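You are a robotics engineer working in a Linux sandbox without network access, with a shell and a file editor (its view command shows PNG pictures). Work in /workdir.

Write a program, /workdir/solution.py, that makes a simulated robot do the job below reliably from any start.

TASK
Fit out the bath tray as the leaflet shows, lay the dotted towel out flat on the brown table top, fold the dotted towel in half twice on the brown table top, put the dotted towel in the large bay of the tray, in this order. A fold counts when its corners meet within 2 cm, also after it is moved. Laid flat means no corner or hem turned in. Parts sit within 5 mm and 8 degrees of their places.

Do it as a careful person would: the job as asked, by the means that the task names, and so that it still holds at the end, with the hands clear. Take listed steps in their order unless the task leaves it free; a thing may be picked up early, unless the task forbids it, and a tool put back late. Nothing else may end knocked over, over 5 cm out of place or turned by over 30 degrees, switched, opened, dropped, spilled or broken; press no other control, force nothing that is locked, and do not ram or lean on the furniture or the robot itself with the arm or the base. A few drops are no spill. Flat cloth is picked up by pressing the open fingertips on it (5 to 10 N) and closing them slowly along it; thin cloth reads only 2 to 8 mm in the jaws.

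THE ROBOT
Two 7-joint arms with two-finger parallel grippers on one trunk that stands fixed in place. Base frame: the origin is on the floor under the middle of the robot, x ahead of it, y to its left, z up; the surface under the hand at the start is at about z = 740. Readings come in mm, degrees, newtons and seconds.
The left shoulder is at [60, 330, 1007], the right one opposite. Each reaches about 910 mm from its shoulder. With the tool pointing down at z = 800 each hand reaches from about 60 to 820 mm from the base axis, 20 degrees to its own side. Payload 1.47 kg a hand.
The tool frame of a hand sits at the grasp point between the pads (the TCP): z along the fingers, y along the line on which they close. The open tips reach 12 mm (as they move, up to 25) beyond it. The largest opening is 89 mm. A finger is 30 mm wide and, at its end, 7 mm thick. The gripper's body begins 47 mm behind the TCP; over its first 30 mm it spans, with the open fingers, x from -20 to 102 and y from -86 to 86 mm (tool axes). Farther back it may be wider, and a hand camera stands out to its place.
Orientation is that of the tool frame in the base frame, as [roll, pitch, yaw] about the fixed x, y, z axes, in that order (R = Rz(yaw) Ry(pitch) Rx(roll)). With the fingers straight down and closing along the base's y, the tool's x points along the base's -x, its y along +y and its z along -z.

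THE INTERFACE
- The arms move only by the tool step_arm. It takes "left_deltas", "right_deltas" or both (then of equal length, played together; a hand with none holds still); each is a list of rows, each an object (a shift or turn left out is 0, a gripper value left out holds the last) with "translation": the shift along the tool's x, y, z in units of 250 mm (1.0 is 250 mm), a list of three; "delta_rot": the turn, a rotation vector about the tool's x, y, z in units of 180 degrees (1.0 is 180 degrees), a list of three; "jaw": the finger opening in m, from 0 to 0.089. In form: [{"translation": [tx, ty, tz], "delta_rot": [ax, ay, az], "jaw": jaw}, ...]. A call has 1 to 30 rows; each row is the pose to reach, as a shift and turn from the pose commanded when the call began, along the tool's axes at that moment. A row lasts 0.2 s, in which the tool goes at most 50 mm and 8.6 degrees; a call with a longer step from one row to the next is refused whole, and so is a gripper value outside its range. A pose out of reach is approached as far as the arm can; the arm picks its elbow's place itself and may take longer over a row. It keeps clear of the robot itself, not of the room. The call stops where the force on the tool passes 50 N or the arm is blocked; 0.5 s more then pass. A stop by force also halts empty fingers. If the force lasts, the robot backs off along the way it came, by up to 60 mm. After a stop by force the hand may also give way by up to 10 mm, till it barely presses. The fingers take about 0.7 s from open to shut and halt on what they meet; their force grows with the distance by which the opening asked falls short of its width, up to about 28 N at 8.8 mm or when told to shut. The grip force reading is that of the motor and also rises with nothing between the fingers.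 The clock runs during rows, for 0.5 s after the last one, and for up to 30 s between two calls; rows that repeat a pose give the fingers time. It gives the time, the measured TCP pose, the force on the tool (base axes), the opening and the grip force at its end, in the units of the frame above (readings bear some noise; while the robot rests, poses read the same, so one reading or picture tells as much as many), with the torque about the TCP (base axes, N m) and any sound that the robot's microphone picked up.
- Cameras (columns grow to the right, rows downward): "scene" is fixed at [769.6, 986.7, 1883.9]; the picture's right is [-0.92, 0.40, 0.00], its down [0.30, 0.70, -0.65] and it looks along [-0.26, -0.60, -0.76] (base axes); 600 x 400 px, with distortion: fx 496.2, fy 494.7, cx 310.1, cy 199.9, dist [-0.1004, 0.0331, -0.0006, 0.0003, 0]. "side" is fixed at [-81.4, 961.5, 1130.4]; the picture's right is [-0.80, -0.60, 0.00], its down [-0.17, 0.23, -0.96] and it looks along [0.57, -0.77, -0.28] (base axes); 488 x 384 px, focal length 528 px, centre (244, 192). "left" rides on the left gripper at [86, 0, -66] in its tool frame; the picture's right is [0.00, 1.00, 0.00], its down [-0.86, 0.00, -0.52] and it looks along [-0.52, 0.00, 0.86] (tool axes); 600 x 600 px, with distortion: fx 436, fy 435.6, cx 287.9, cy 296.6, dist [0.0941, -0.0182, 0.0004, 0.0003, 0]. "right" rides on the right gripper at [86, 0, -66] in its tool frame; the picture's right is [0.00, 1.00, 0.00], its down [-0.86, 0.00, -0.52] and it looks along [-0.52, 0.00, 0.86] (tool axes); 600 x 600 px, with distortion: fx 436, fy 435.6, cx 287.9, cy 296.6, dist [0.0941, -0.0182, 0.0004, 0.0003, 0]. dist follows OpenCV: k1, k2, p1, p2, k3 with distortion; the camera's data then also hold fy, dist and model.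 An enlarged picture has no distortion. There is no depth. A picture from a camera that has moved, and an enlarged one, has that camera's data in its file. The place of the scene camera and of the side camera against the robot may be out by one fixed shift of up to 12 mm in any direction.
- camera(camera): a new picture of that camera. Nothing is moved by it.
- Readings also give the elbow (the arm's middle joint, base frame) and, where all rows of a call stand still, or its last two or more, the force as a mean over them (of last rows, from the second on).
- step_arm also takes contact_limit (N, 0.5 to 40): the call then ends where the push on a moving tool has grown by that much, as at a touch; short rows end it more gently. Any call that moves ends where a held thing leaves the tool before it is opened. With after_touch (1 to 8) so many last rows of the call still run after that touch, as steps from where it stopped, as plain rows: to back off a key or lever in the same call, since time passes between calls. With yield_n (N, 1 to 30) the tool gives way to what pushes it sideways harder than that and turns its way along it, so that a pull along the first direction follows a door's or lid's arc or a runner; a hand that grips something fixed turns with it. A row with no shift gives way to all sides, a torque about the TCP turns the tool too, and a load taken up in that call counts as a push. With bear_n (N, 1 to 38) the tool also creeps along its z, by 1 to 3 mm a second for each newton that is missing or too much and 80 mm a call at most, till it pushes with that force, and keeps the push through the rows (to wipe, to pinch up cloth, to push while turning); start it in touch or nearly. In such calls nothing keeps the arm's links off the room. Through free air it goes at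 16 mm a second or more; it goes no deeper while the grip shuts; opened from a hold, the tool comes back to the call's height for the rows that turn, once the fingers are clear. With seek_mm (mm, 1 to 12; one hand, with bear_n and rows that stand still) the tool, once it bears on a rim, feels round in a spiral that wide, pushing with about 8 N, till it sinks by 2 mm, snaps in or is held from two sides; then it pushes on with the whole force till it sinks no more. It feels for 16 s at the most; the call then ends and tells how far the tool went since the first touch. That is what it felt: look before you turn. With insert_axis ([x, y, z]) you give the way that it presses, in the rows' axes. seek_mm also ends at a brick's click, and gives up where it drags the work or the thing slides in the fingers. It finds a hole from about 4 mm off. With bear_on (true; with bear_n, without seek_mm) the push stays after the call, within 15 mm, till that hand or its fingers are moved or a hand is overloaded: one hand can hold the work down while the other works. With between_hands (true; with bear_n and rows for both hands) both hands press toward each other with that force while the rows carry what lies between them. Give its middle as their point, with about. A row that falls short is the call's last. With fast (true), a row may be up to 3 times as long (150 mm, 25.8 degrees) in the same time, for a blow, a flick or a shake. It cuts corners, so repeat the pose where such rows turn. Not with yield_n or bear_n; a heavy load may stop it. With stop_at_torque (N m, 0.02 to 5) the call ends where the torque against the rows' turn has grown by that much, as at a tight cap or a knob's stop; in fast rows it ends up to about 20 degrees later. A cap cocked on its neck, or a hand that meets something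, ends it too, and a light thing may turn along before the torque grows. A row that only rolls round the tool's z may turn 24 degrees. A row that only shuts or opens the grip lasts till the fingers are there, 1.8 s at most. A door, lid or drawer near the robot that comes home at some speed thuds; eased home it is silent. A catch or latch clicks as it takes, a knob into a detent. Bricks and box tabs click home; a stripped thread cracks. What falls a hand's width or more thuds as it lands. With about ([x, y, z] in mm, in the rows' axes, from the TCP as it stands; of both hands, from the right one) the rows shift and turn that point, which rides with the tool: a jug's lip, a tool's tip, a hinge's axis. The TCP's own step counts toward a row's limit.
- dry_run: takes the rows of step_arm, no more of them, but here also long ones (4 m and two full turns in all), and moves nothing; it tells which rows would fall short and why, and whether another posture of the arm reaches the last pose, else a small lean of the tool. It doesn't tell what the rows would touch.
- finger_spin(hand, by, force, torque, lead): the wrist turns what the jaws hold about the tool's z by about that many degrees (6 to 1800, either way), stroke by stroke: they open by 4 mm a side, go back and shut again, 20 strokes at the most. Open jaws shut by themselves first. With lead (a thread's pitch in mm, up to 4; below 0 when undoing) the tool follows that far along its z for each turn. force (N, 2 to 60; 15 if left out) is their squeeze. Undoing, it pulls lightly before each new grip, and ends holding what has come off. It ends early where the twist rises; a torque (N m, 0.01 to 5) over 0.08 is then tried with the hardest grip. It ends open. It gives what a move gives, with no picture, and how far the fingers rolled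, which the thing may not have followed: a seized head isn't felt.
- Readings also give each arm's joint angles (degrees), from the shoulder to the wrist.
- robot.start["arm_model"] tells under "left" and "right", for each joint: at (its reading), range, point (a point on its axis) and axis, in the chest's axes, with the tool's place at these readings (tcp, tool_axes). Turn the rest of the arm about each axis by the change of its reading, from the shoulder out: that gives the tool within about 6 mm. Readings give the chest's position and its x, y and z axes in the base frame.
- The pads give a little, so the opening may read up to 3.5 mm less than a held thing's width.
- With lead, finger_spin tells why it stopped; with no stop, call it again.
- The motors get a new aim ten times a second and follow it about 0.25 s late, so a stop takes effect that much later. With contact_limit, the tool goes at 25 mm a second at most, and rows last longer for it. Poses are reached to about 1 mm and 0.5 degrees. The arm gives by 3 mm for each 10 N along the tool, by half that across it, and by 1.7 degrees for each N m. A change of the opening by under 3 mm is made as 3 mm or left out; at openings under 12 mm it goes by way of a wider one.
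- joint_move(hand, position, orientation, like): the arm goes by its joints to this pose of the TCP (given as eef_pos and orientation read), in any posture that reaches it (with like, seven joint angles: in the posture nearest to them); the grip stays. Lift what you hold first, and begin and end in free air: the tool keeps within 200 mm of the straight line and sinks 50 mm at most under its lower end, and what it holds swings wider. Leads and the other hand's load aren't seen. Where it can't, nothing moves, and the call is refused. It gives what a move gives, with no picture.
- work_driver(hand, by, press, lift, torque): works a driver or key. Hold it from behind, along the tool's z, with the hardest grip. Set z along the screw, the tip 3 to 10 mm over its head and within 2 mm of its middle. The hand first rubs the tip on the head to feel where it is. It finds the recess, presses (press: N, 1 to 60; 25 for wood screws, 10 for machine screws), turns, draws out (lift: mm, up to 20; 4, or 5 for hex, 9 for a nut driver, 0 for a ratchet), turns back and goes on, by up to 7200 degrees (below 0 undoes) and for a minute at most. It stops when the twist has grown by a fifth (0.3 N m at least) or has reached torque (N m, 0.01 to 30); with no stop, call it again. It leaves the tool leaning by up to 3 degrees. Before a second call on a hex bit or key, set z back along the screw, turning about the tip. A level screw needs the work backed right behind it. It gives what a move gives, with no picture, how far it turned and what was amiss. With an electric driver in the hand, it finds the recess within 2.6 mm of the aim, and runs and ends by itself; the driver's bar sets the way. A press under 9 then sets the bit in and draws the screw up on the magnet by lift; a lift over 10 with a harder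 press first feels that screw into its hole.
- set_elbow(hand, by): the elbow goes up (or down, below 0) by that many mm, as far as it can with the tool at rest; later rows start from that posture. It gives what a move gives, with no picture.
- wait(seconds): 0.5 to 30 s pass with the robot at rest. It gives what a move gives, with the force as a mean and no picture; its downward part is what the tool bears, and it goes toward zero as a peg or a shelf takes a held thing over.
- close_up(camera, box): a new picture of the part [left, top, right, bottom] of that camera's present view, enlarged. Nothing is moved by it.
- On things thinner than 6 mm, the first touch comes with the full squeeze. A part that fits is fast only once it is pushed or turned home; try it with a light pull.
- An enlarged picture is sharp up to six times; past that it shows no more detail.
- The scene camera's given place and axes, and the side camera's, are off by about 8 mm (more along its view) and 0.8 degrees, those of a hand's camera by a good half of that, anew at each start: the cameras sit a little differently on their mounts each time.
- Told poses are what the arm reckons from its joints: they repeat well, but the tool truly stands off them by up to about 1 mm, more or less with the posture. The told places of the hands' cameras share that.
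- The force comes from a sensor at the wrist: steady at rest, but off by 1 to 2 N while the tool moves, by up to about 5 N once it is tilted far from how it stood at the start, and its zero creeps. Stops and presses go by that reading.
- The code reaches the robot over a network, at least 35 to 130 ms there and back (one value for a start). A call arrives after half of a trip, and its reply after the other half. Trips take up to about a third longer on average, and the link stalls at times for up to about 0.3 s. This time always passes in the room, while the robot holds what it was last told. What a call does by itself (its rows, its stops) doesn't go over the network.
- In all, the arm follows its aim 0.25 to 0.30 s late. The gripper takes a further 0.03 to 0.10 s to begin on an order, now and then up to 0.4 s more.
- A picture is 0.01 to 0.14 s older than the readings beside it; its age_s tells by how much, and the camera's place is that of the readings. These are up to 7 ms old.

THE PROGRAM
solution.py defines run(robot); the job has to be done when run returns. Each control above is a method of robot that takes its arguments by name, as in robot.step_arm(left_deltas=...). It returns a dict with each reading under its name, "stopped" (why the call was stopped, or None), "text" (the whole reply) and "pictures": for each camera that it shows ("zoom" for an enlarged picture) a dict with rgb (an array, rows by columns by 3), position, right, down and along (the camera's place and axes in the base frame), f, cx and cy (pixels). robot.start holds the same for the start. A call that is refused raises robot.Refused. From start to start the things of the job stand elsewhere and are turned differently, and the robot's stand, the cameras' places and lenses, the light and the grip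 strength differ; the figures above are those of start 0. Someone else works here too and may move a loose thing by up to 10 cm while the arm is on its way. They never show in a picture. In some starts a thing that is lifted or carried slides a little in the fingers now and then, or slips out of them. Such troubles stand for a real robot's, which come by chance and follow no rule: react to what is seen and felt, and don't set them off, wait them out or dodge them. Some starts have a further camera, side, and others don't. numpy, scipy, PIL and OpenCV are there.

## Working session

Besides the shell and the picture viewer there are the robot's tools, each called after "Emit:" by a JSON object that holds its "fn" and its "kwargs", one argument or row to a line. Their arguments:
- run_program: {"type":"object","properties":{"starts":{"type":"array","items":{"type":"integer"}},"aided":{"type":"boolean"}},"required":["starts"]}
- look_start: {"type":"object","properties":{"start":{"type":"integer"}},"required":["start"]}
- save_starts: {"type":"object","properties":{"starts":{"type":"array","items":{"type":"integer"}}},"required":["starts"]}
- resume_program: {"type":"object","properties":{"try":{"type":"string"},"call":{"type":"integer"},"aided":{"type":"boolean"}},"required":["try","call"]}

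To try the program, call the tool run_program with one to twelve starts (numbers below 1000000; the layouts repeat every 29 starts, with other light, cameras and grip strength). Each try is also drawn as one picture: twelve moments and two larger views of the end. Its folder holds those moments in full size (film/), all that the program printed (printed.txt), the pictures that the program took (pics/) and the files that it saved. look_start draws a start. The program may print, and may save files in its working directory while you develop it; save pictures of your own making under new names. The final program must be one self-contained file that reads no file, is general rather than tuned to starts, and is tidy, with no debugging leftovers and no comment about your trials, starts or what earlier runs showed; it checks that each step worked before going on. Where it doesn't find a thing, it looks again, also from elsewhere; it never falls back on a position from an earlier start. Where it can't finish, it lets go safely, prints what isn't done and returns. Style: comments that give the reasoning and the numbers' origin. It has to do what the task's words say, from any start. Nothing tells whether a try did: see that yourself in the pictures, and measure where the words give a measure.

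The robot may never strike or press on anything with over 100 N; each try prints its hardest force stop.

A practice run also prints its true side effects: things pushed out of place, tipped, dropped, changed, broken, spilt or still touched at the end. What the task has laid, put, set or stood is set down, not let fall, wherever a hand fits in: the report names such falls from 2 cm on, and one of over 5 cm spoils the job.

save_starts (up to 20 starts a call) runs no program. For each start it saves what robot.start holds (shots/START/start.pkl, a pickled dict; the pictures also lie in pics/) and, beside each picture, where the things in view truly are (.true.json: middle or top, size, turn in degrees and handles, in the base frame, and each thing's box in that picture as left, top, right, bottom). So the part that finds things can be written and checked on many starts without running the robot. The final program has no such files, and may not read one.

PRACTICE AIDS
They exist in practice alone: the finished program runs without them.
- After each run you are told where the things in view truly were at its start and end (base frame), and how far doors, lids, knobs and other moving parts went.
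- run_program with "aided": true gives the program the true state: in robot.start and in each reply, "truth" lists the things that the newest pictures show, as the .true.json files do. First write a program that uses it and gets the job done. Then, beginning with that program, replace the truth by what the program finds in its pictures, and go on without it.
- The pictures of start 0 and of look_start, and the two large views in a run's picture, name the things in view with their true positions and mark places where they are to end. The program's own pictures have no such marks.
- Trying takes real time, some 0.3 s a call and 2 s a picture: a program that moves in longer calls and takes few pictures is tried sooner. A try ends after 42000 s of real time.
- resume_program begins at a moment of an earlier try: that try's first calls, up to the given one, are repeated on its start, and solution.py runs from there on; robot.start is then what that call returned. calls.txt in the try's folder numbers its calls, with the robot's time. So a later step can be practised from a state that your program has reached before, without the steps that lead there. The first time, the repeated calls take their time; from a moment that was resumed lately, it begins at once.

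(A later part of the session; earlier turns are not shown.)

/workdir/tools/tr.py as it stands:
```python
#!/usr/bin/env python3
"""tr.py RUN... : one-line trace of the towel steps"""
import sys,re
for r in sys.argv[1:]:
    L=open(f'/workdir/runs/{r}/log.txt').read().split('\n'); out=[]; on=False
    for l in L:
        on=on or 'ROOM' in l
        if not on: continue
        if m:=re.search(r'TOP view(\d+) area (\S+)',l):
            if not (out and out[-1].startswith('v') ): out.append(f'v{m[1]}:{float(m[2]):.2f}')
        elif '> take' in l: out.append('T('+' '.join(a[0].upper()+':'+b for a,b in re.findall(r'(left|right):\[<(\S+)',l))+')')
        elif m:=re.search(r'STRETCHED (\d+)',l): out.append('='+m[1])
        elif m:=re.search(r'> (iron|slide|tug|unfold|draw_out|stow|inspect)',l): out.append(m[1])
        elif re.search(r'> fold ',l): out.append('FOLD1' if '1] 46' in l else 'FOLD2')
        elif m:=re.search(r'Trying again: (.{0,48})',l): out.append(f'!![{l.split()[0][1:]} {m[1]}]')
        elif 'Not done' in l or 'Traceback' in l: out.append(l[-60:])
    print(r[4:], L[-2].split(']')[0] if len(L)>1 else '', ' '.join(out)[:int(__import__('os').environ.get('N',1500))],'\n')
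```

```bash
cd /workdir && ls && wc -l src/*.py && python3 tools/tr.py $(ls runs | grep '^038_')
```

```text
__pycache__
exp
old
pics
runs
shots
solution.py
src
start0
tools
   232 src/a_rig.py
   165 src/b_models.py
   249 src/c_vision.py
   113 src/d_scene.py
   382 src/e_cell.py
   373 src/f_parts.py
   193 src/g_cloth.py
   350 src/h_towel.py
   503 src/i_fold.py
    17 src/z_run.py
  2577 total
start232 [487 1009s 3415r v48:0.23 T(R:C- L:pt) =288 v51:0.41 T(L:C+) =363 !![256 there is no room to lay the towel.] v53:1.02 T(L:C+ R:C-) =367 v56:1.02 iron v57:1.03 FOLD1 T(R:pt L:pt) iron v68:0.49 FOLD2 T(R:pt L:pt) !![349 the towel has moved.] v71:0.49 FOLD2 T(R:pt L:pt) iron stow v78:0.27 slide stow v79:0.27 inspect v86:0.28 unfold v87:0.30 T(R:pt) draw_out v89:0.28 T(R:C+ L:C+) =268 v92:0.27 T(L:pt) [487 1009s 3415r] Traceback (most recent call last): 

start234 [492 1058s 3411r v48:0.24 T(R:pt L:pt) =439 v51:0.58 T(L:C+) =347 v53:1.00 iron v54:1.01 slide v55:1.03 FOLD1 T(R:pt L:pt) !![314 there is no room to lay the towel.] v65:0.50 FOLD2 T(R:pt L:pt) !![328 the right hand fell short.] v66:0.50 FOLD2 T(R:pt L:pt) !![339 the right hand fell short.] v67:0.50 FOLD2 T(R:pt L:pt) !![350 the right hand fell short.] unfold v68:0.50 T(R:pt) draw_out v70:0.43 T(L:pt R:pt) =337 v73:0.93 T(R:C+ L:pt) =280 v77:0.78 T(L:C+) =320 v79:0.78 T(R:C- L:pt) =311 v83:0.65 T(L:C+) =440 v85:0.51 T(R:C-) [492 1058s 3411r] Traceback (most recent call last): 

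start235 [565 1184s 3416r v48:0.21 T(R:pt L:pt) =439 v51:0.59 T(L:C+) =372 v53:1.00 iron v54:1.01 FOLD1 slide T(R:pt L:pt) iron v65:0.53 FOLD2 T(R:pt L:pt) !![323 the towel has moved.] v68:0.53 FOLD2 T(R:pt L:pt) !![344 the towel has moved.] v71:0.51 unfold v72:0.51 T(R:pt) !![360 the towel has moved.] unfold v74:0.51 T(R:pt) !![370 the towel has moved.] unfold v76:0.51 T(R:pt) !![381 the towel has moved.] v78:0.51 T(L:pt R:pt) =374 v81:0.52 unfold v82:0.52 T(R:pt) !![425 the towel has moved.] unfold v84:0.52 T(R:pt) !![436 the towel has moved.] unfold v86:0.52 T(R:pt) !![446 the towel has moved.] v88:0.51 T(R:C- L:C+) =335 v91:1.00 iron iron v92:1.01 iron v93:1.01 T(R:pt L:pt) =369 v96:1.02 iron v97:1.02 FOLD1 slide T(R:pt L:pt) iron [565 1184s 3416r] Traceback (most recent call last): 

start236 [435 896s 2955r v49:0.20 T(L:C- R:C-) =439 v52:0.59 T(L:C+) =343 v54:1.01 iron iron v55:1.01 iron v56:1.01 slide v57:1.02 T(R:pt L:pt) =362 v60:1.02 FOLD1 T(R:pt L:pt) iron v71:0.53 FOLD2 T(R:pt L:pt) iron stow v78:0.27 slide stow v79:0.26 inspect v86:0.25 slide inspect v87:0.25 slide inspect v88:0.25 slide inspect v89:0.26 

start237 [408 901s 3025r v52:0.22 T(R:C- L:pt) =279 v55:0.41 T(L:pt) =390 v58:0.81 T(R:C- L:C+) =374 v62:0.97 iron iron v63:0.98 iron v64:0.98 FOLD1 T(R:pt L:pt) iron v73:0.51 FOLD2 T(R:pt L:pt) !![329 the hands cannot take the towel where it lies.] v74:0.51 FOLD2 T(R:pt L:pt) iron stow v81:0.24 slide stow v82:0.24 inspect v89:0.23 

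start238 [474 1040s 3404r v44:0.22 T(R:C- L:pt) !![219 the left hand does not get hold of the towel.] v49:0.22 T(R:pt L:pt) =154 draw_out v52:0.25 T(R:pt L:pt) =287 v56:0.41 T(L:C+ R:pt) =326 v59:0.98 iron iron v60:0.98 slide v61:1.01 FOLD1 slide T(R:pt L:pt) iron v72:0.50 FOLD2 T(R:pt L:pt) !![404 the towel has moved.] v75:0.50 FOLD2 T(R:pt L:pt) !![427 the towel has moved.] v78:0.49 unfold v79:0.49 T(R:pt) draw_out v81:0.41 T(R:pt L:pt) !![457 the towel has moved.] v83:0.41 T(L:pt R:pt) [474 1040s 3404r] Traceback (most recent call last): 

start240 [489 1037s 3402r v51:0.23 T(L:pt R:pt) =439 v54:0.52 T(L:C+) =322 v56:0.82 T(L:C+ R:C-) =342 v60:1.01 iron v61:1.00 slide v62:1.03 FOLD1 T(R:pt L:pt) iron v73:0.51 FOLD2 T(R:pt L:pt) iron stow v80:0.26 slide stow v81:0.25 slide stow v82:0.24 slide stow v83:0.23 unfold v84:0.24 T(R:pt) draw_out v86:0.41 T(L:pt R:pt) =349 v89:0.52 unfold v90:0.51 T(R:pt) draw_out v92:0.34 T(L:C- R:pt) [489 1037s 3402r] Traceback (most recent call last): 

start242 [548 1188s 3411r v49:0.24 T(L:C- R:pt) =439 v52:0.57 T(L:C+) =372 v54:1.01 iron v55:1.02 slide v56:1.04 FOLD1 T(R:pt L:pt) iron v67:0.54 FOLD2 T(R:pt L:pt) !![317 the right hand fell short.] v68:0.53 FOLD2 T(R:pt L:pt) !![328 the right hand fell short.] v69:0.54 FOLD2 T(R:pt L:pt) !![339 the right hand fell short.] unfold v70:0.54 T(R:pt) !![348 the towel has moved.] unfold v72:0.54 T(R:pt) !![360 the towel has moved.] unfold v74:0.54 T(R:pt) !![372 the towel has moved.] v76:0.54 T(L:pt R:pt) =362 v79:0.54 unfold v80:0.53 T(R:pt) !![418 the towel has moved.] unfold v82:0.53 T(R:pt) !![430 the towel has moved.] unfold v84:0.53 T(R:pt) !![440 the towel has moved.] v86:0.53 T(L:C+ R:pt) =335 v89:0.62 T(R:C+ L:C-) =252 v93:0.48 T(L:C+) =338 v95:0.78 T(L:C+ R:C-) =247 [548 1188s 3411r] Traceback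 (most recent call last): 

start243 [508 1039s 3400r v51:0.18 T(L:C- R:pt) =438 v54:0.58 T(L:C+) =346 v56:1.01 iron iron v58:1.01 iron v59:1.02 T(L:pt R:pt) =364 v62:1.01 iron v63:1.01 FOLD1 T(R:pt L:pt) iron v74:0.52 FOLD2 T(R:pt L:pt) !![377 the towel has moved.] v77:0.50 FOLD2 T(R:pt L:pt) !![400 the towel has moved.] v80:0.50 FOLD2 T(R:pt L:pt) !![423 the towel has moved.] unfold v83:0.51 T(R:pt) draw_out v85:0.41 T(L:pt R:pt) =355 v88:0.49 T(L:C+ R:C-) =438 v92:0.52 T(L:C-) [508 1039s 3400r] Traceback (most recent call last): 

start245 [515 1034s 3404r v60:0.21 T(L:C- R:pt) =439 v63:0.54 T(L:C+) =328 v65:0.95 T(L:pt R:C-) =337 v69:1.02 iron v70:1.02 FOLD1 T(R:pt L:pt) iron v81:0.51 FOLD2 T(R:pt L:pt) iron stow v88:0.27 slide stow v89:0.27 inspect v96:0.20 unfold v97:0.21 T(R:pt) draw_out v99:0.27 T(R:pt L:pt) =179 draw_out v102:0.48 T(L:pt R:C-) [515 1034s 3404r] Traceback (most recent call last): 

start246 [517 1055s 3401r v62:0.25 T(L:C- R:pt) =309 v66:0.33 T(L:pt R:pt) =255 v70:0.38 T(R:pt L:pt) =227 draw_out v73:0.42 T(L:C+ R:pt) =351 v76:0.97 iron v77:0.97 iron v78:0.97 T(L:pt R:pt) =353 v81:0.95 iron v82:0.95 iron v83:0.95 T(R:pt L:pt) =349 v86:0.95 iron v87:0.96 iron v88:0.95 T(R:pt L:pt) =346 [517 1055s 3401r] Traceback (most recent call last): 

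start248 [456 1004s 3411r v44:0.23 T(R:C- L:pt) =153 draw_out v47:0.37 T(R:pt L:pt) =289 v51:0.44 T(L:C+ R:pt) !![306 the right hand does not get hold of the towel.] !![311 there is no clear way for the right hand.] unfold v56:0.46 T(R:pt) draw_out v58:0.36 T(R:pt L:C-) =439 v61:0.47 T(L:C+) =332 v63:0.99 iron iron v64:1.00 iron v65:1.00 T(L:pt R:pt) =335 v68:0.99 iron iron v69:0.89 T(R:C- L:C+) =335 [456 1004s 3411r] Traceback (most recent call last): 
```

```bash
cd /workdir && cat src/i_fold.py
```

```text
# ---------------------------------------------------------------------------------------------
# Spreading, folding and stowing the towel
# ---------------------------------------------------------------------------------------------

# A fold's arc: how far along and how high, as shares of the whole way, and the angle at which
# the side hem then leaves the jaws. It stays under the half circle, so that it pulls nothing,
# but ends close to it, so that the upper half is not drawn over the lower one.
ARC = np.array([(0.15, 0.19, 45), (0.32, 0.36, 75), (0.5, 0.45, 100), (0.72, 0.4, 130),
                (0.9, 0.25, 160), (0.98, 0.1, 175), (1, 0, 180)])

# Ways to get a finger under the folded towel: the hand's lean, by how much the towel overhangs
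# the table, and how deep the finger goes. The lesser ones are for a table close to the robot.
SCOOPS = ((45, 38, 38), (35, 30, 25), (24, 23, 17))
GRIP_PLACE = 75         # from the folded towel's corners, along its near hem
TRAIL_ANGLES = (90, 100, 130, 165, 180)
HANDS = ('right', 'left')       # in the order of a frame's corners


def trail(end, forward, drop, drag):
    """Points for the fingertips that lay down cloth which hangs `drop` below them.

    Its lower end lands while the hand is already moving on, so it trails and is not tucked under.
    """
    marks = ((drop + drag + 25, drop + 35), (0.8 * drop + 0.9 * drag, 0.8 * drop),
             (0.42 * drop + 0.6 * drag, 0.38 * drop), (30 + 0.2 * drag, 27), (0, 7))
    return [at_height(end - back * forward, TABLE + height) for back, height in marks]


def corner_way(hand, heading, points, edges):
    """Poses through these points, from this heading on, with the tool's x along the edges."""
    way = []
    for point, edge in zip(points, edges):
        down = unit(edge * edge[2] - UP)
        pose = pose_from(point, np.array([edge, np.cross(down, edge), down]).T, heading)
        heading = pose[3]
        way.append(tip_pose(hand, point, heading, pose[4:]))
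    return way


def pad_edges(across, forward, angles, tilt=0.7):
    """How the pads' lower edge has to run for a held corner to stay smooth: at 45 to both hems.

    One hem goes `across` to the other hand; the other leaves at these angles from `forward`,
    downward at 90 and backward at 180. A shorter `forward` or a lesser tilt spares the wrist.
    """
    return unit([[*across - cos * forward, tilt * sin] for cos, sin in toward(angles)])


def mirrored(tip, target):
    """A tip as it lies once it is folded over onto the target."""
    forward = unit(target - tip.place)
    return Tip(target, tip.inward - 2 * forward * (tip.inward @ forward))


def fold_way(pinch, other, target, floor, tilt):
    """Poses that take a pinch over the arc, with a hem spanned from it to the other pinch."""
    tip = pinch.tip
    start, end = tip.bite(pinch.bite), mirrored(tip, target).bite(pinch.bite)
    forward, across = unit(end - start), other.tip.place - tip.place
    across = unit(across - forward * (across @ forward))
    points = at_height(start + ARC[:, :1] * (end - start), floor + 7 + ARC[:, 1] * norm(end - start))
    slant = (tip.inward @ across) / (tip.inward @ forward)      # 1 at a corner, 0 square on a hem
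    edges = pad_edges(across, slant * forward, ARC[:, 2], slant * tilt)
    facing = np.sign(tool_axes(pinch.pose)[:2, 0] @ across)
    return corner_way(pinch.hand, pinch.pose[3], points, facing * edges)


def second_pinches(right, left):
    """Hand, tip and facing for the second fold: at the strip's left end, by its hems and its crease.

    The crease stands up as a loop and so seems displaced; the near corners tell where it is.
    """
    along, across = toward(angle_of(right - left) + np.array([0, 90]))
    return (('right', Tip(left + 20 * across, along) if SQUARE else Tip(left, along + across), 1),
            ('left', Tip(left + 140 * across - 6 * along, along), -1))


def scoop_way(edge, y, lean, overhang, depth):
    """Poses that take the lower, open finger round the overhanging hems and up under them."""
    outside, under = -overhang - 5, min(depth * np.tan(np.radians(lean)) - overhang - 3, -6)
    marks = ((outside, 70), (outside, -depth / 2), (under, -depth), (under, 0), (-2, 8))
    return [with_pad_at([edge + ahead, y, TABLE + height], [-90, lean, 0], OPEN, -AHEAD)
            for ahead, height in marks]


def by_hands(frame, wanted):
    """These corners of the frame, the near and then the far ones, each by the hand on its side."""
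    for pair in sorted({k // 2 for k in wanted}):
        yield {HANDS[k % 2]: frame[k] for k in wanted if k // 2 == pair}


class Folder(ClothHands):
    """Each step looks first, does one thing, and gives the step that is to follow.

    The towel is laid out beside the tray with its long hems across. Its far half is folded
    toward the robot and then its left half to the right, so that all corners end near right.
    """

    def __init__(self, cell):
        super().__init__(cell)
        self.shunned = []       # places where pinching has led nowhere
        self.kept = []          # pinches that were kept from one laying down to the next
        self.touch_ups = []     # what has been tried since the towel was last laid or folded
        self.retry = None       # the step to go on with after a trouble
        self.corner = self.find_room()

    def tray_side(self):
        return self.cell.things[TRAY].skin[:, 1].max()

    def find_room(self):
        """Where the flat towel's far right corner had best be, for the hands to do both folds."""
        nearest = np.array([self.cell.table_edge + SHORT, self.tray_side()])
        points = self.cell.obstacles()[::2]
        tree = cKDTree(points[points[:, 2] < TABLE + 30, :2])

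        def room(corner):
            near_right, near_left, far_right, far_left = map(
                Tip, corner + grid((-SHORT, 0), (0, LONG)), toward([45, -45, 135, 225]))
            pinches = [Pinch('right', near_right, -1), Pinch('left', near_left, 1),
                       Pinch('left', far_left, -1),
                       Pinch('left', Tip(corner - (SHORT / 2 + 22) * AHEAD, LEFTWARD), 1)]
            # The far right corner can be slid away from the leaflet, but the less the better.
            pinches += [Pinch('right', far_right.moved(-back * AHEAD), 1) for back in (15, 35)]
            pinches += [Pinch(*each, 2) for each in second_pinches(near_right.place, near_left.place)]
            towel = corner + grid(np.linspace(-SHORT, 0, 30), np.linspace(0, LONG, 30))
            gaps = [clearance(pinch.pose, pinch.opening, points) for pinch in pinches]
            gaps += [clearance(pinches[-2].hover, 0, SHOULDERS)]
            gaps += [505 - spare_reach(pinch.hand, pinch.pose) for pinch in pinches]
            gaps += [2 * (corner[0] - nearest[0]), 2 * tree.query(towel)[0].min()]
            strain = sum(pinch.strain for pinch in pinches)
            return -np.exp(-np.array(gaps) / 10).sum() - strain / 15 - corner[0] / 80

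        return max(nearest + grid(range(5, 110, 6), range(45, 200, 10)), key=room)

    # Spreading ---------------------------------------------------------------------------------

    def promise(self, pinch):
        tried = sum(norm(place - pinch.tip.place) < 55 for place in self.shunned)
        return pinch.tip.score - 0.4 * tried

    def merit(self, pair):
        """How much two pinches promise: most do two true corners with a long hem between them."""
        left, right = (self.cell.pose(pinch.hand) if pinch.hand in self.holds else pinch.pose
                       for pinch in pair)
        line = (left - right)[:2]
        swing = wrap(angle_of(line) - 90)
        if norm(line) < 170 or abs(swing) > 120:
            return -np.inf
        merit = min(norm(line), 300) / 600 - abs(swing) / 900 - 0.8 * (norm(line) > LONG + 10)
        for pinch in pair:
            if pinch.hand not in self.holds:
                tip, to_other = pinch.tip, -SIDE[pinch.hand] * unit(line)
                merit += self.promise(pinch)
                if tip.hems is not None:
                    merit += (tip.hems @ to_other > 0.85) @ [0.5, -0.3]
                # Turning to the hang should not wind the cloth round.
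                twist = wrap(angle_of(tip.inward) - angle_of(to_other))
                merit -= abs(pinch.pose[3] - 180 * SIDE[pinch.hand] - swing - twist) / 600
        return merit

    def choose(self, tips):
        """Pinches for the empty hands; a single one if no two hands can take it at once."""
        options = {}
        for hand in SIDE:
            pinches = (Pinch(hand, tip, facing) for tip in tips for facing in (1, -1))
            options[hand] = ([self.holds[hand]] if hand in self.holds
                             else list(filter(self.can_pinch, pinches)))
        best = max(itertools.product(*options.values()), key=self.merit, default=None)
        if best and self.merit(best) > -1:
            # The near one first: it can then lean out from under the other's forearm.
            return sorted((pinch for pinch in best if pinch.hand not in self.holds),
                          key=lambda pinch: pinch.pose[0])
        singles = options['left'] + options['right']
        if self.holds or not singles:
            raise Trouble('the towel offers no place to take it by')
        return [max(singles, key=self.promise)]

    def stretch(self):
        """Hang the towel between the hands and part them till it is taut; gives the span."""
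        cell = self.cell
        poses = {hand: cell.pose(hand) for hand in SIDE}
        left, right = (fingertips(pose) for pose in poses.values())
        apart, swing = norm((left - right)[:2]), wrap(angle_of(left - right) - 90)
        span = min(apart - 10, 330)
        start, top = (left + right) / 2, at_height(self.corner + [-260, LONG / 2], TABLE + 330)
        ways = {hand: [] for hand in SIDE}
        for share, rise in ((0, 0.25), (0.25, 0.65), (0.5, 0.9), (0.75, 1), (1, 1)):
            middle = start + (top - start) * [share, share, rise]
            half = toward(90 + (1 - share) * swing) * (apart + rise * (span - apart)) / 2
            for hand, pose in poses.items():
                heading = pose[3] + share * (180 * SIDE[hand] - pose[3])
                ways[hand].append(tip_pose(hand, middle + [*SIDE[hand] * half, 0], heading))
        self.carry(kept_apart(ways), 45)
        cell.glide({hand: shifted(way[-1], [0, SIDE[hand] * (440 - span) / 2, 0])
                    for hand, way in ways.items()}, step=5, contact_limit=2.5)
        return norm(fingertips(cell.pose('left')) - fingertips(cell.pose('right')))

    def lay(self, span, drop, drag, facings=None):
        """Go from the hang down and ahead to where the far hem is to lie."""
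        def ways(hand, shift):
            side = SIDE[hand]
            end = self.corner + shift + [-0.7 * BITE, 0.7 * BITE + span * (side > 0)]
            # Dragging draws the near hem out; the hands keep 180 from the robot's middle.
            points = trail(end, AHEAD, drop, min(drag, end[0] - drop - 205))
            for swing, lean in itertools.product((1, 0.6), (0, 12, 24)):    # away from the leaflet
                edges = np.eye(3)[[0] * len(points)]
                if facings:
                    edges = facings[hand] * pad_edges(-side * LEFTWARD, swing * AHEAD, TRAIL_ANGLES)
                way = corner_way(hand, 180 * side, points, edges)
                way[2:] = [tip_pose(hand, point, pose[3], pose[4:] + lean * AHEAD)
                           for point, pose in zip(points[2:], way[2:])]
                if self.is_clear(hand, way, 14):
                    yield way

        shifts = ([0, 0], [-8, 10], [10, -10], [-16, 25], [30, 0], [-30, 45], [-45, 70])
        plans = ({hand: next(ways(hand, shift), None) for hand in SIDE} for shift in shifts)
        self.carry(self.first_clear(plan for plan in plans if all(plan.values())), 35)

    def lay_open(self, span):
        """Lay it by a diagonal or a short hem, so that its other two corners lie open.

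        By a diagonal, the half that hung toward the robot ends on top. The hand whose long hem
        runs along that half keeps its hold, and the other is to take that hem's far end.
        """
        keeper, drop = 'right', LONG - 25
        if span > LONG - 50:
            keeper, drop = min(HANDS, key=lambda hand: self.holds[hand].long_side), 245
        self.lay(span - 10, drop, min(self.corner[0] - self.cell.table_edge - drop - 50, 30))
        pinch, freed = self.holds[keeper], [OTHER[keeper]]
        if pinch.tip.hems is None and span < 430 or self.kept.count(pinch) == 2:
            freed.append(keeper)
        self.kept.append(pinch)
        self.shunned = [self.cell.place(freed[0])[:2]]
        for hand in freed:
            self.let_go(hand, SIDE[hand] * LEFTWARD)

    def draw_out(self, hand):
        """Lift the towel with one hand, and lay it down at its full length along the table."""
        cell = self.cell
        if self.holds.pop(OTHER[hand], None):
            cell.grip(OPEN, OTHER[hand])
        cell.park(OTHER[hand])
        pose, outward = cell.pose(hand), SIDE[hand] * LEFTWARD
        roll = np.clip(wrist_roll(hand, pose), -150, 150)

        def with_roll(point):
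            heading = angle_of(point - shoulder(hand)) + SIDE[hand] * (180 + roll)
            return tip_pose(hand, point, heading)

        end = np.array([self.corner[0] - 190, self.tray_side() + 330]) + 235 * outward
        ways = self.first_clear({hand: list(map(with_roll, trail(end, outward, 390, drag)))}
                                for drag in (20, -50, -110))
        cell.travel(hand, with_roll(at_height(fingertips(pose), TABLE + 430)))
        self.carry(ways, 45)
        self.centre = end - 210 * outward
        self.let_go(hand, outward)

    def put_down(self):
        """Leave the towel to the hand that more surely has a corner."""
        self.draw_out(max(self.holds, key=lambda hand: self.holds[hand].tip.score))

    def spread(self, corners=()):
        """Take the towel by two points and lay it down anew; the span tells which they were."""
        cell = self.cell
        tips = [Tip(corner.bite(max(corner.missing - 3, 0)), corner.inward) for corner in corners]
        pinches = self.choose(tips or self.overview().tips())
        self.shunned += [pinch.tip.place for pinch in pinches]
        self.take(*pinches)
        self.shunned, self.touch_ups = [], []
        self.centre = self.corner + [-SHORT / 2, LONG / 2]
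        facings = {hand: pinch.long_side or np.sign(
            cell.axes(hand)[:, 0] @ (cell.place(OTHER[hand]) - cell.place(hand)))
            for hand, pinch in self.holds.items()}
        span = self.stretch() if len(self.holds) == 2 else 0
        # Between the jaws a short hem spans about 270, a long one 360 and a diagonal 440.
        if 320 < span < 400:
            self.lay(span - 1, SHORT - 0.7 * BITE, 100, facings)
            # If it does not lie flat now, one of these two was no true corner.
            self.shunned = [cell.place(hand)[:2] for hand in SIDE] * 3
            for hand, side in SIDE.items():
                self.let_go(hand, unit(AHEAD + side * LEFTWARD))
            return self.smooth
        if span > 235:
            self.lay_open(span)
        else:
            self.put_down()
        return self.spread

    def smooth(self):
        """See to the corners and pull out wrinkles; fold the towel once it lies flat."""
        cloth, done = self.overview(), self.touch_ups
        frame = cloth.frame()
        near = np.array([corner.place for corner in frame[:2]])
        turned_in = [k for k in range(4) if frame[k].missing > 7.5]
        slacks = [SHORT, SHORT, LONG, LONG] - cloth.sides()
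        if slacks.max() > 50 or cloth.area < 0.88 * LONG * SHORT:
            return self.unfold if cloth.measures(SHORT / 2, LONG) else self.spread
        if turned_in and all(done.count(k) < 2 for k in turned_in):
            done += turned_in
            for corners in by_hands(frame, turned_in):
                self.iron(corners, depth=np.clip(40 + 2 * max(
                    corner.missing for corner in corners.values()), 55, 95))
        elif turned_in or slacks[:2].max() > 18 or cloth.area < 0.95 * LONG * SHORT:
            # What strokes don't bring out is tucked under; taken by its near hem, it turns over.
            return self.spread(frame[:2])
        elif slacks[2:].max() > 10 and done.count('tug') < 3:
            done.append('tug')
            right, left = frame[:2] if slacks[2] > slacks[3] else frame[2:]
            # 10 mm past taut and back, so that the cloth does not snap back.
            pulls = np.outer(slacks[2:].max() + [10, 3], unit(left.place - right.place)) / 2
            self.slide({'right': right, 'left': left}, {'right': -pulls, 'left': pulls})
        elif not all(self.can_pinch(self.fitting(*each, 2, 2), 2) for each in second_pinches(*near)):
            strays = self.corner + grid([-SHORT], (0, LONG)) - near
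            if 'shift' in done or norm(strays).max() > 35:
                return self.spread(frame[:2])
            done.append('shift')
            self.slide(dict(zip(HANDS, frame)), dict(zip(HANDS, strays[:, None])))
        else:
            # A corner that falls a little short leaves its mate in sight. The upper half ends
            # farther right, as it is to be the inner one at the next fold's moving end.
            pinches = [Pinch('right', frame[2], 1), Pinch('left', frame[3], -1)]
            return self.fold(pinches, near + [5, -3], frame[:2], self.fold_again)
        return self.smooth

    # Folding -----------------------------------------------------------------------------------

    def made_room_for(self, pinch):
        """A single corner that lies too close to the leaflet is first slid toward the robot."""
        hand, tip = pinch.hand, pinch.tip
        if pinch.layers == 1 and not self.can_pinch(pinch):
            for back in np.outer(range(10, 61, 5), AHEAD):
                moved = Pinch(hand, Tip(tip.place - back, tip.inward), pinch.facing)
                if self.can_pinch(moved, 4):
                    self.slide({hand: tip}, {hand: [-back - 6 * AHEAD, -back - 3 * AHEAD]})
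                    return moved
        return pinch

    def fold(self, pinches, targets, mates, following):
        """Take an end by two places and lay them over onto the same two of the other end.

        The half that stays is dragged along by up to 20 mm, so the hands look where its corners,
        the mates, have got to: on their way down, and once more from there.
        """
        cell, layers = self.cell, pinches[0].layers
        floor = TABLE + layers * LAYER
        ways = self.first_clear({pinch.hand: fold_way(pinch, other, target, floor, tilt)
                                 for pinch, other, target in zip(pinches, pinches[::-1], targets)}
                                for tilt in (0.7 / layers, 0.3 / layers, 0))
        self.take(*map(self.made_room_for, pinches))
        self.carry({hand: way[:-2] for hand, way in ways.items()})
        shifts = np.zeros((2, 2))
        for again in range(3):
            strays = [Cloth(cell.look(hand), mate.place, 110).stray(mate.moved(shift))
                      for hand, mate, shift in zip(HANDS, mates, shifts)]
            if again and norm(strays).max() < 4:
                break
            shifts += strays
            self.carry({hand: [shifted(pose, [*shift, 0]) for pose in ways[hand][-2:]]
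                        for hand, shift in zip(HANDS, shifts)})
        self.centre = self.centre + (targets[0] - pinches[0].tip.place) / 4
        self.retry, self.touch_ups = following, []
        ends = {pinch.hand: mirrored(pinch.tip, target).moved(shift)
                for pinch, target, shift in zip(pinches, targets, shifts)}
        for pinch in pinches[::-1]:
            self.let_go(pinch.hand, -ends[pinch.hand].inward, floor, SWING * (pinch.bite - 12) * (pinch.hand == 'right'))
        self.iron(ends, floor + layers * LAYER, pinches[0].bite + 28)
        return following

    def fold_again(self):
        """Fold the strip's left end over: its two corners in one hand, its crease in the other."""
        cloth = self.overview(440, TABLE + 2 * LAYER)
        if not cloth.measures(SHORT / 2, LONG):
            return self.unfold
        frame = cloth.frame()
        right, left = frame[0].place, frame[1].place
        along, across = toward(angle_of(right - left) + np.array([0, 90]))
        pinches = [self.fitting(*each, 2) for each in second_pinches(right, left)]
        targets = [right + 20 * SQUARE * across, right + 145 * across + 3 * along]
        return self.fold(pinches, targets, frame[:1], self.stow)

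    def unfold(self):
        """A pinch with both fingers on the cloth takes the top layer alone; the rest falls open."""
        frame = self.overview(440).frame()
        pinches = [Pinch('right', Tip(corner.bite(depth), corner.inward, free=0), facing, 2)
                   for depth in (30, 60) for corner in frame for facing in (-1, 1)]
        self.take(next(filter(self.can_pinch, pinches), pinches[0]))
        self.put_down()
        return self.spread

    # Stowing -----------------------------------------------------------------------------------

    def scoop(self, way):
        """Go this way with open jaws, then shut them with the lower finger staying where it is."""
        cell, pose = self.cell, way[-1]
        cell.park('left')
        cell.travel('right', way[0], OPEN)
        cell.move({'right': way[1:]}, step=12)
        anchor, openings = pad_end(pose, OPEN, -AHEAD), np.r_[np.linspace(OPEN, 0, 14), 0, 0]
        cell.play({'right': [with_pad_at(anchor, pose[3:], opening, -AHEAD)
                             for opening in (OPEN, *openings[:-1])]}, openings)
        if not self.has_cloth('right'):
            raise Trouble('the right hand does not get hold of the folded towel')
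        self.holds['right'] = Pinch('right', Tip(anchor[:2], AHEAD), -1, 4)

    def stow(self):
        """Slide the hems out over the table's edge, take them by their faces, and lay it in the bay.

        A pinch from above would shift the four layers against each other, or miss the lowest.
        The towel is trailed in over the tray's right wall, so that its end is not tucked under.
        """
        cell, top = self.cell, TABLE + 4 * LAYER
        cloth = self.overview(340, top)
        if not cloth.measures(SHORT / 2, LONG / 2):
            return self.unfold
        hem, edge, tray = cloth.middle(0, 1), cell.table_edge, cell.things[TRAY]
        y = cloth.frame()[0].place[1] + GRIP_PLACE
        lean, wanted, depth = next((scoop for scoop in SCOOPS if min(
            clearance(pose, OPEN, PLATE, floor=False) for pose in scoop_way(edge, y, *scoop)) > 0),
            SCOOPS[-1])
        overhang = edge - cloth.outline[abs(cloth.outline[:, 1] - y) < 20, 0].min()
        if abs(overhang - wanted) > 5:
            shift = (overhang - wanted) * AHEAD
            self.slide({'right': hem.moved(45 * hem.inward)}, {'right': [shift]}, top)
            self.centre = self.centre + shift
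            return self.stow
        cell.view_tray()
        tray = cell.things[TRAY]
        floor = tray.world(BAY_FLOOR)
        way = [tip_pose('right', np.array([edge + ahead, y, TABLE + height]), -90, (share * lean, 0))
               for ahead, height, share in ((30, 60, 0.5), (60, 140, 0), (80, 290, 0))]
        marks = ((-135, 285), (-135, 153), (-75, 125), (-10, 75), (25, 38), (40, 22))
        heading = wrap(tray.yaw) - 180 - angle_of(hem.inward)
        way += [tip_pose('right', floor + tray.axes @ [GRIP_PLACE - LONG / 4, aside, height], heading)
                for aside, height in marks]
        self.first_clear([{'right': way[1:]}])
        self.scoop(scoop_way(edge, y, lean, overhang, depth))
        self.carry({'right': way})
        self.centre, self.retry, self.touch_ups = floor[:2], self.inspect, []
        self.let_go('right', tray.axes[:2, 1], floor[2] + 15, 0)
        return self.inspect

    def inspect(self):
        """The folded towel has to lie whole within the bay."""
        tray = self.cell.things[TRAY]
        floor = tray.world(BAY_FLOOR)
        top = floor[2] + 4 * LAYER
        cloth = self.overview(400, top)
        if not cloth.measures(LONG / 2, SHORT / 2):
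            return self.unfold
        beyond = abs(tray.local(at_height(cloth.outline, top)) - BAY_FLOOR)[:, :2] - BAY_SIZE / 2
        if beyond.max() < 4:
            return None
        self.slide({'right': Tip(self.centre - 34 * AHEAD, AHEAD)},
                   {'right': [floor[:2] - self.centre]}, top)
        return self.inspect

    def recover(self):
        """Let go of what lies on the table, lay down what still hangs, and draw back."""
        cell = self.cell
        self.holds = {hand: pinch for hand, pinch in self.holds.items() if self.has_cloth(hand)}
        with contextlib.suppress(*TROUBLES):
            for hand in SIDE:
                if cell.place(hand)[2] < TABLE + 80:
                    self.holds.pop(hand, None)
                    cell.grip(30, hand)
                    cell.glide({hand: lifted_to(cell.pose(hand), TABLE + 150)})
            if self.holds:
                self.put_down()
            for hand in SIDE:
                cell.park(hand)
        if not self.holds:
            with contextlib.suppress(Trouble):
                cell.straighten()

    def run(self):
        """Go from step to step; if one keeps leading nowhere, shake the towel out and begin anew.

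        Tells if the towel is stowed. One pass takes some 15 steps, so there is room for three.
        """
        step, repeats = self.spread, 0
        self.recover()
        for _ in range(45):
            self.retry = step
            try:
                following = step()
            except TROUBLES as trouble:
                print(f'Trying again: {trouble}.')
                following, repeats = self.retry, repeats + 3
                self.recover()
            if following is None:
                return True
            repeats = repeats + 1 if following == step else 0
            if repeats >= 10:
                following, repeats = self.spread if step == self.unfold else self.unfold, 0
            step = following
        self.recover()
        return False


SWING = 1
SQUARE = 1
```

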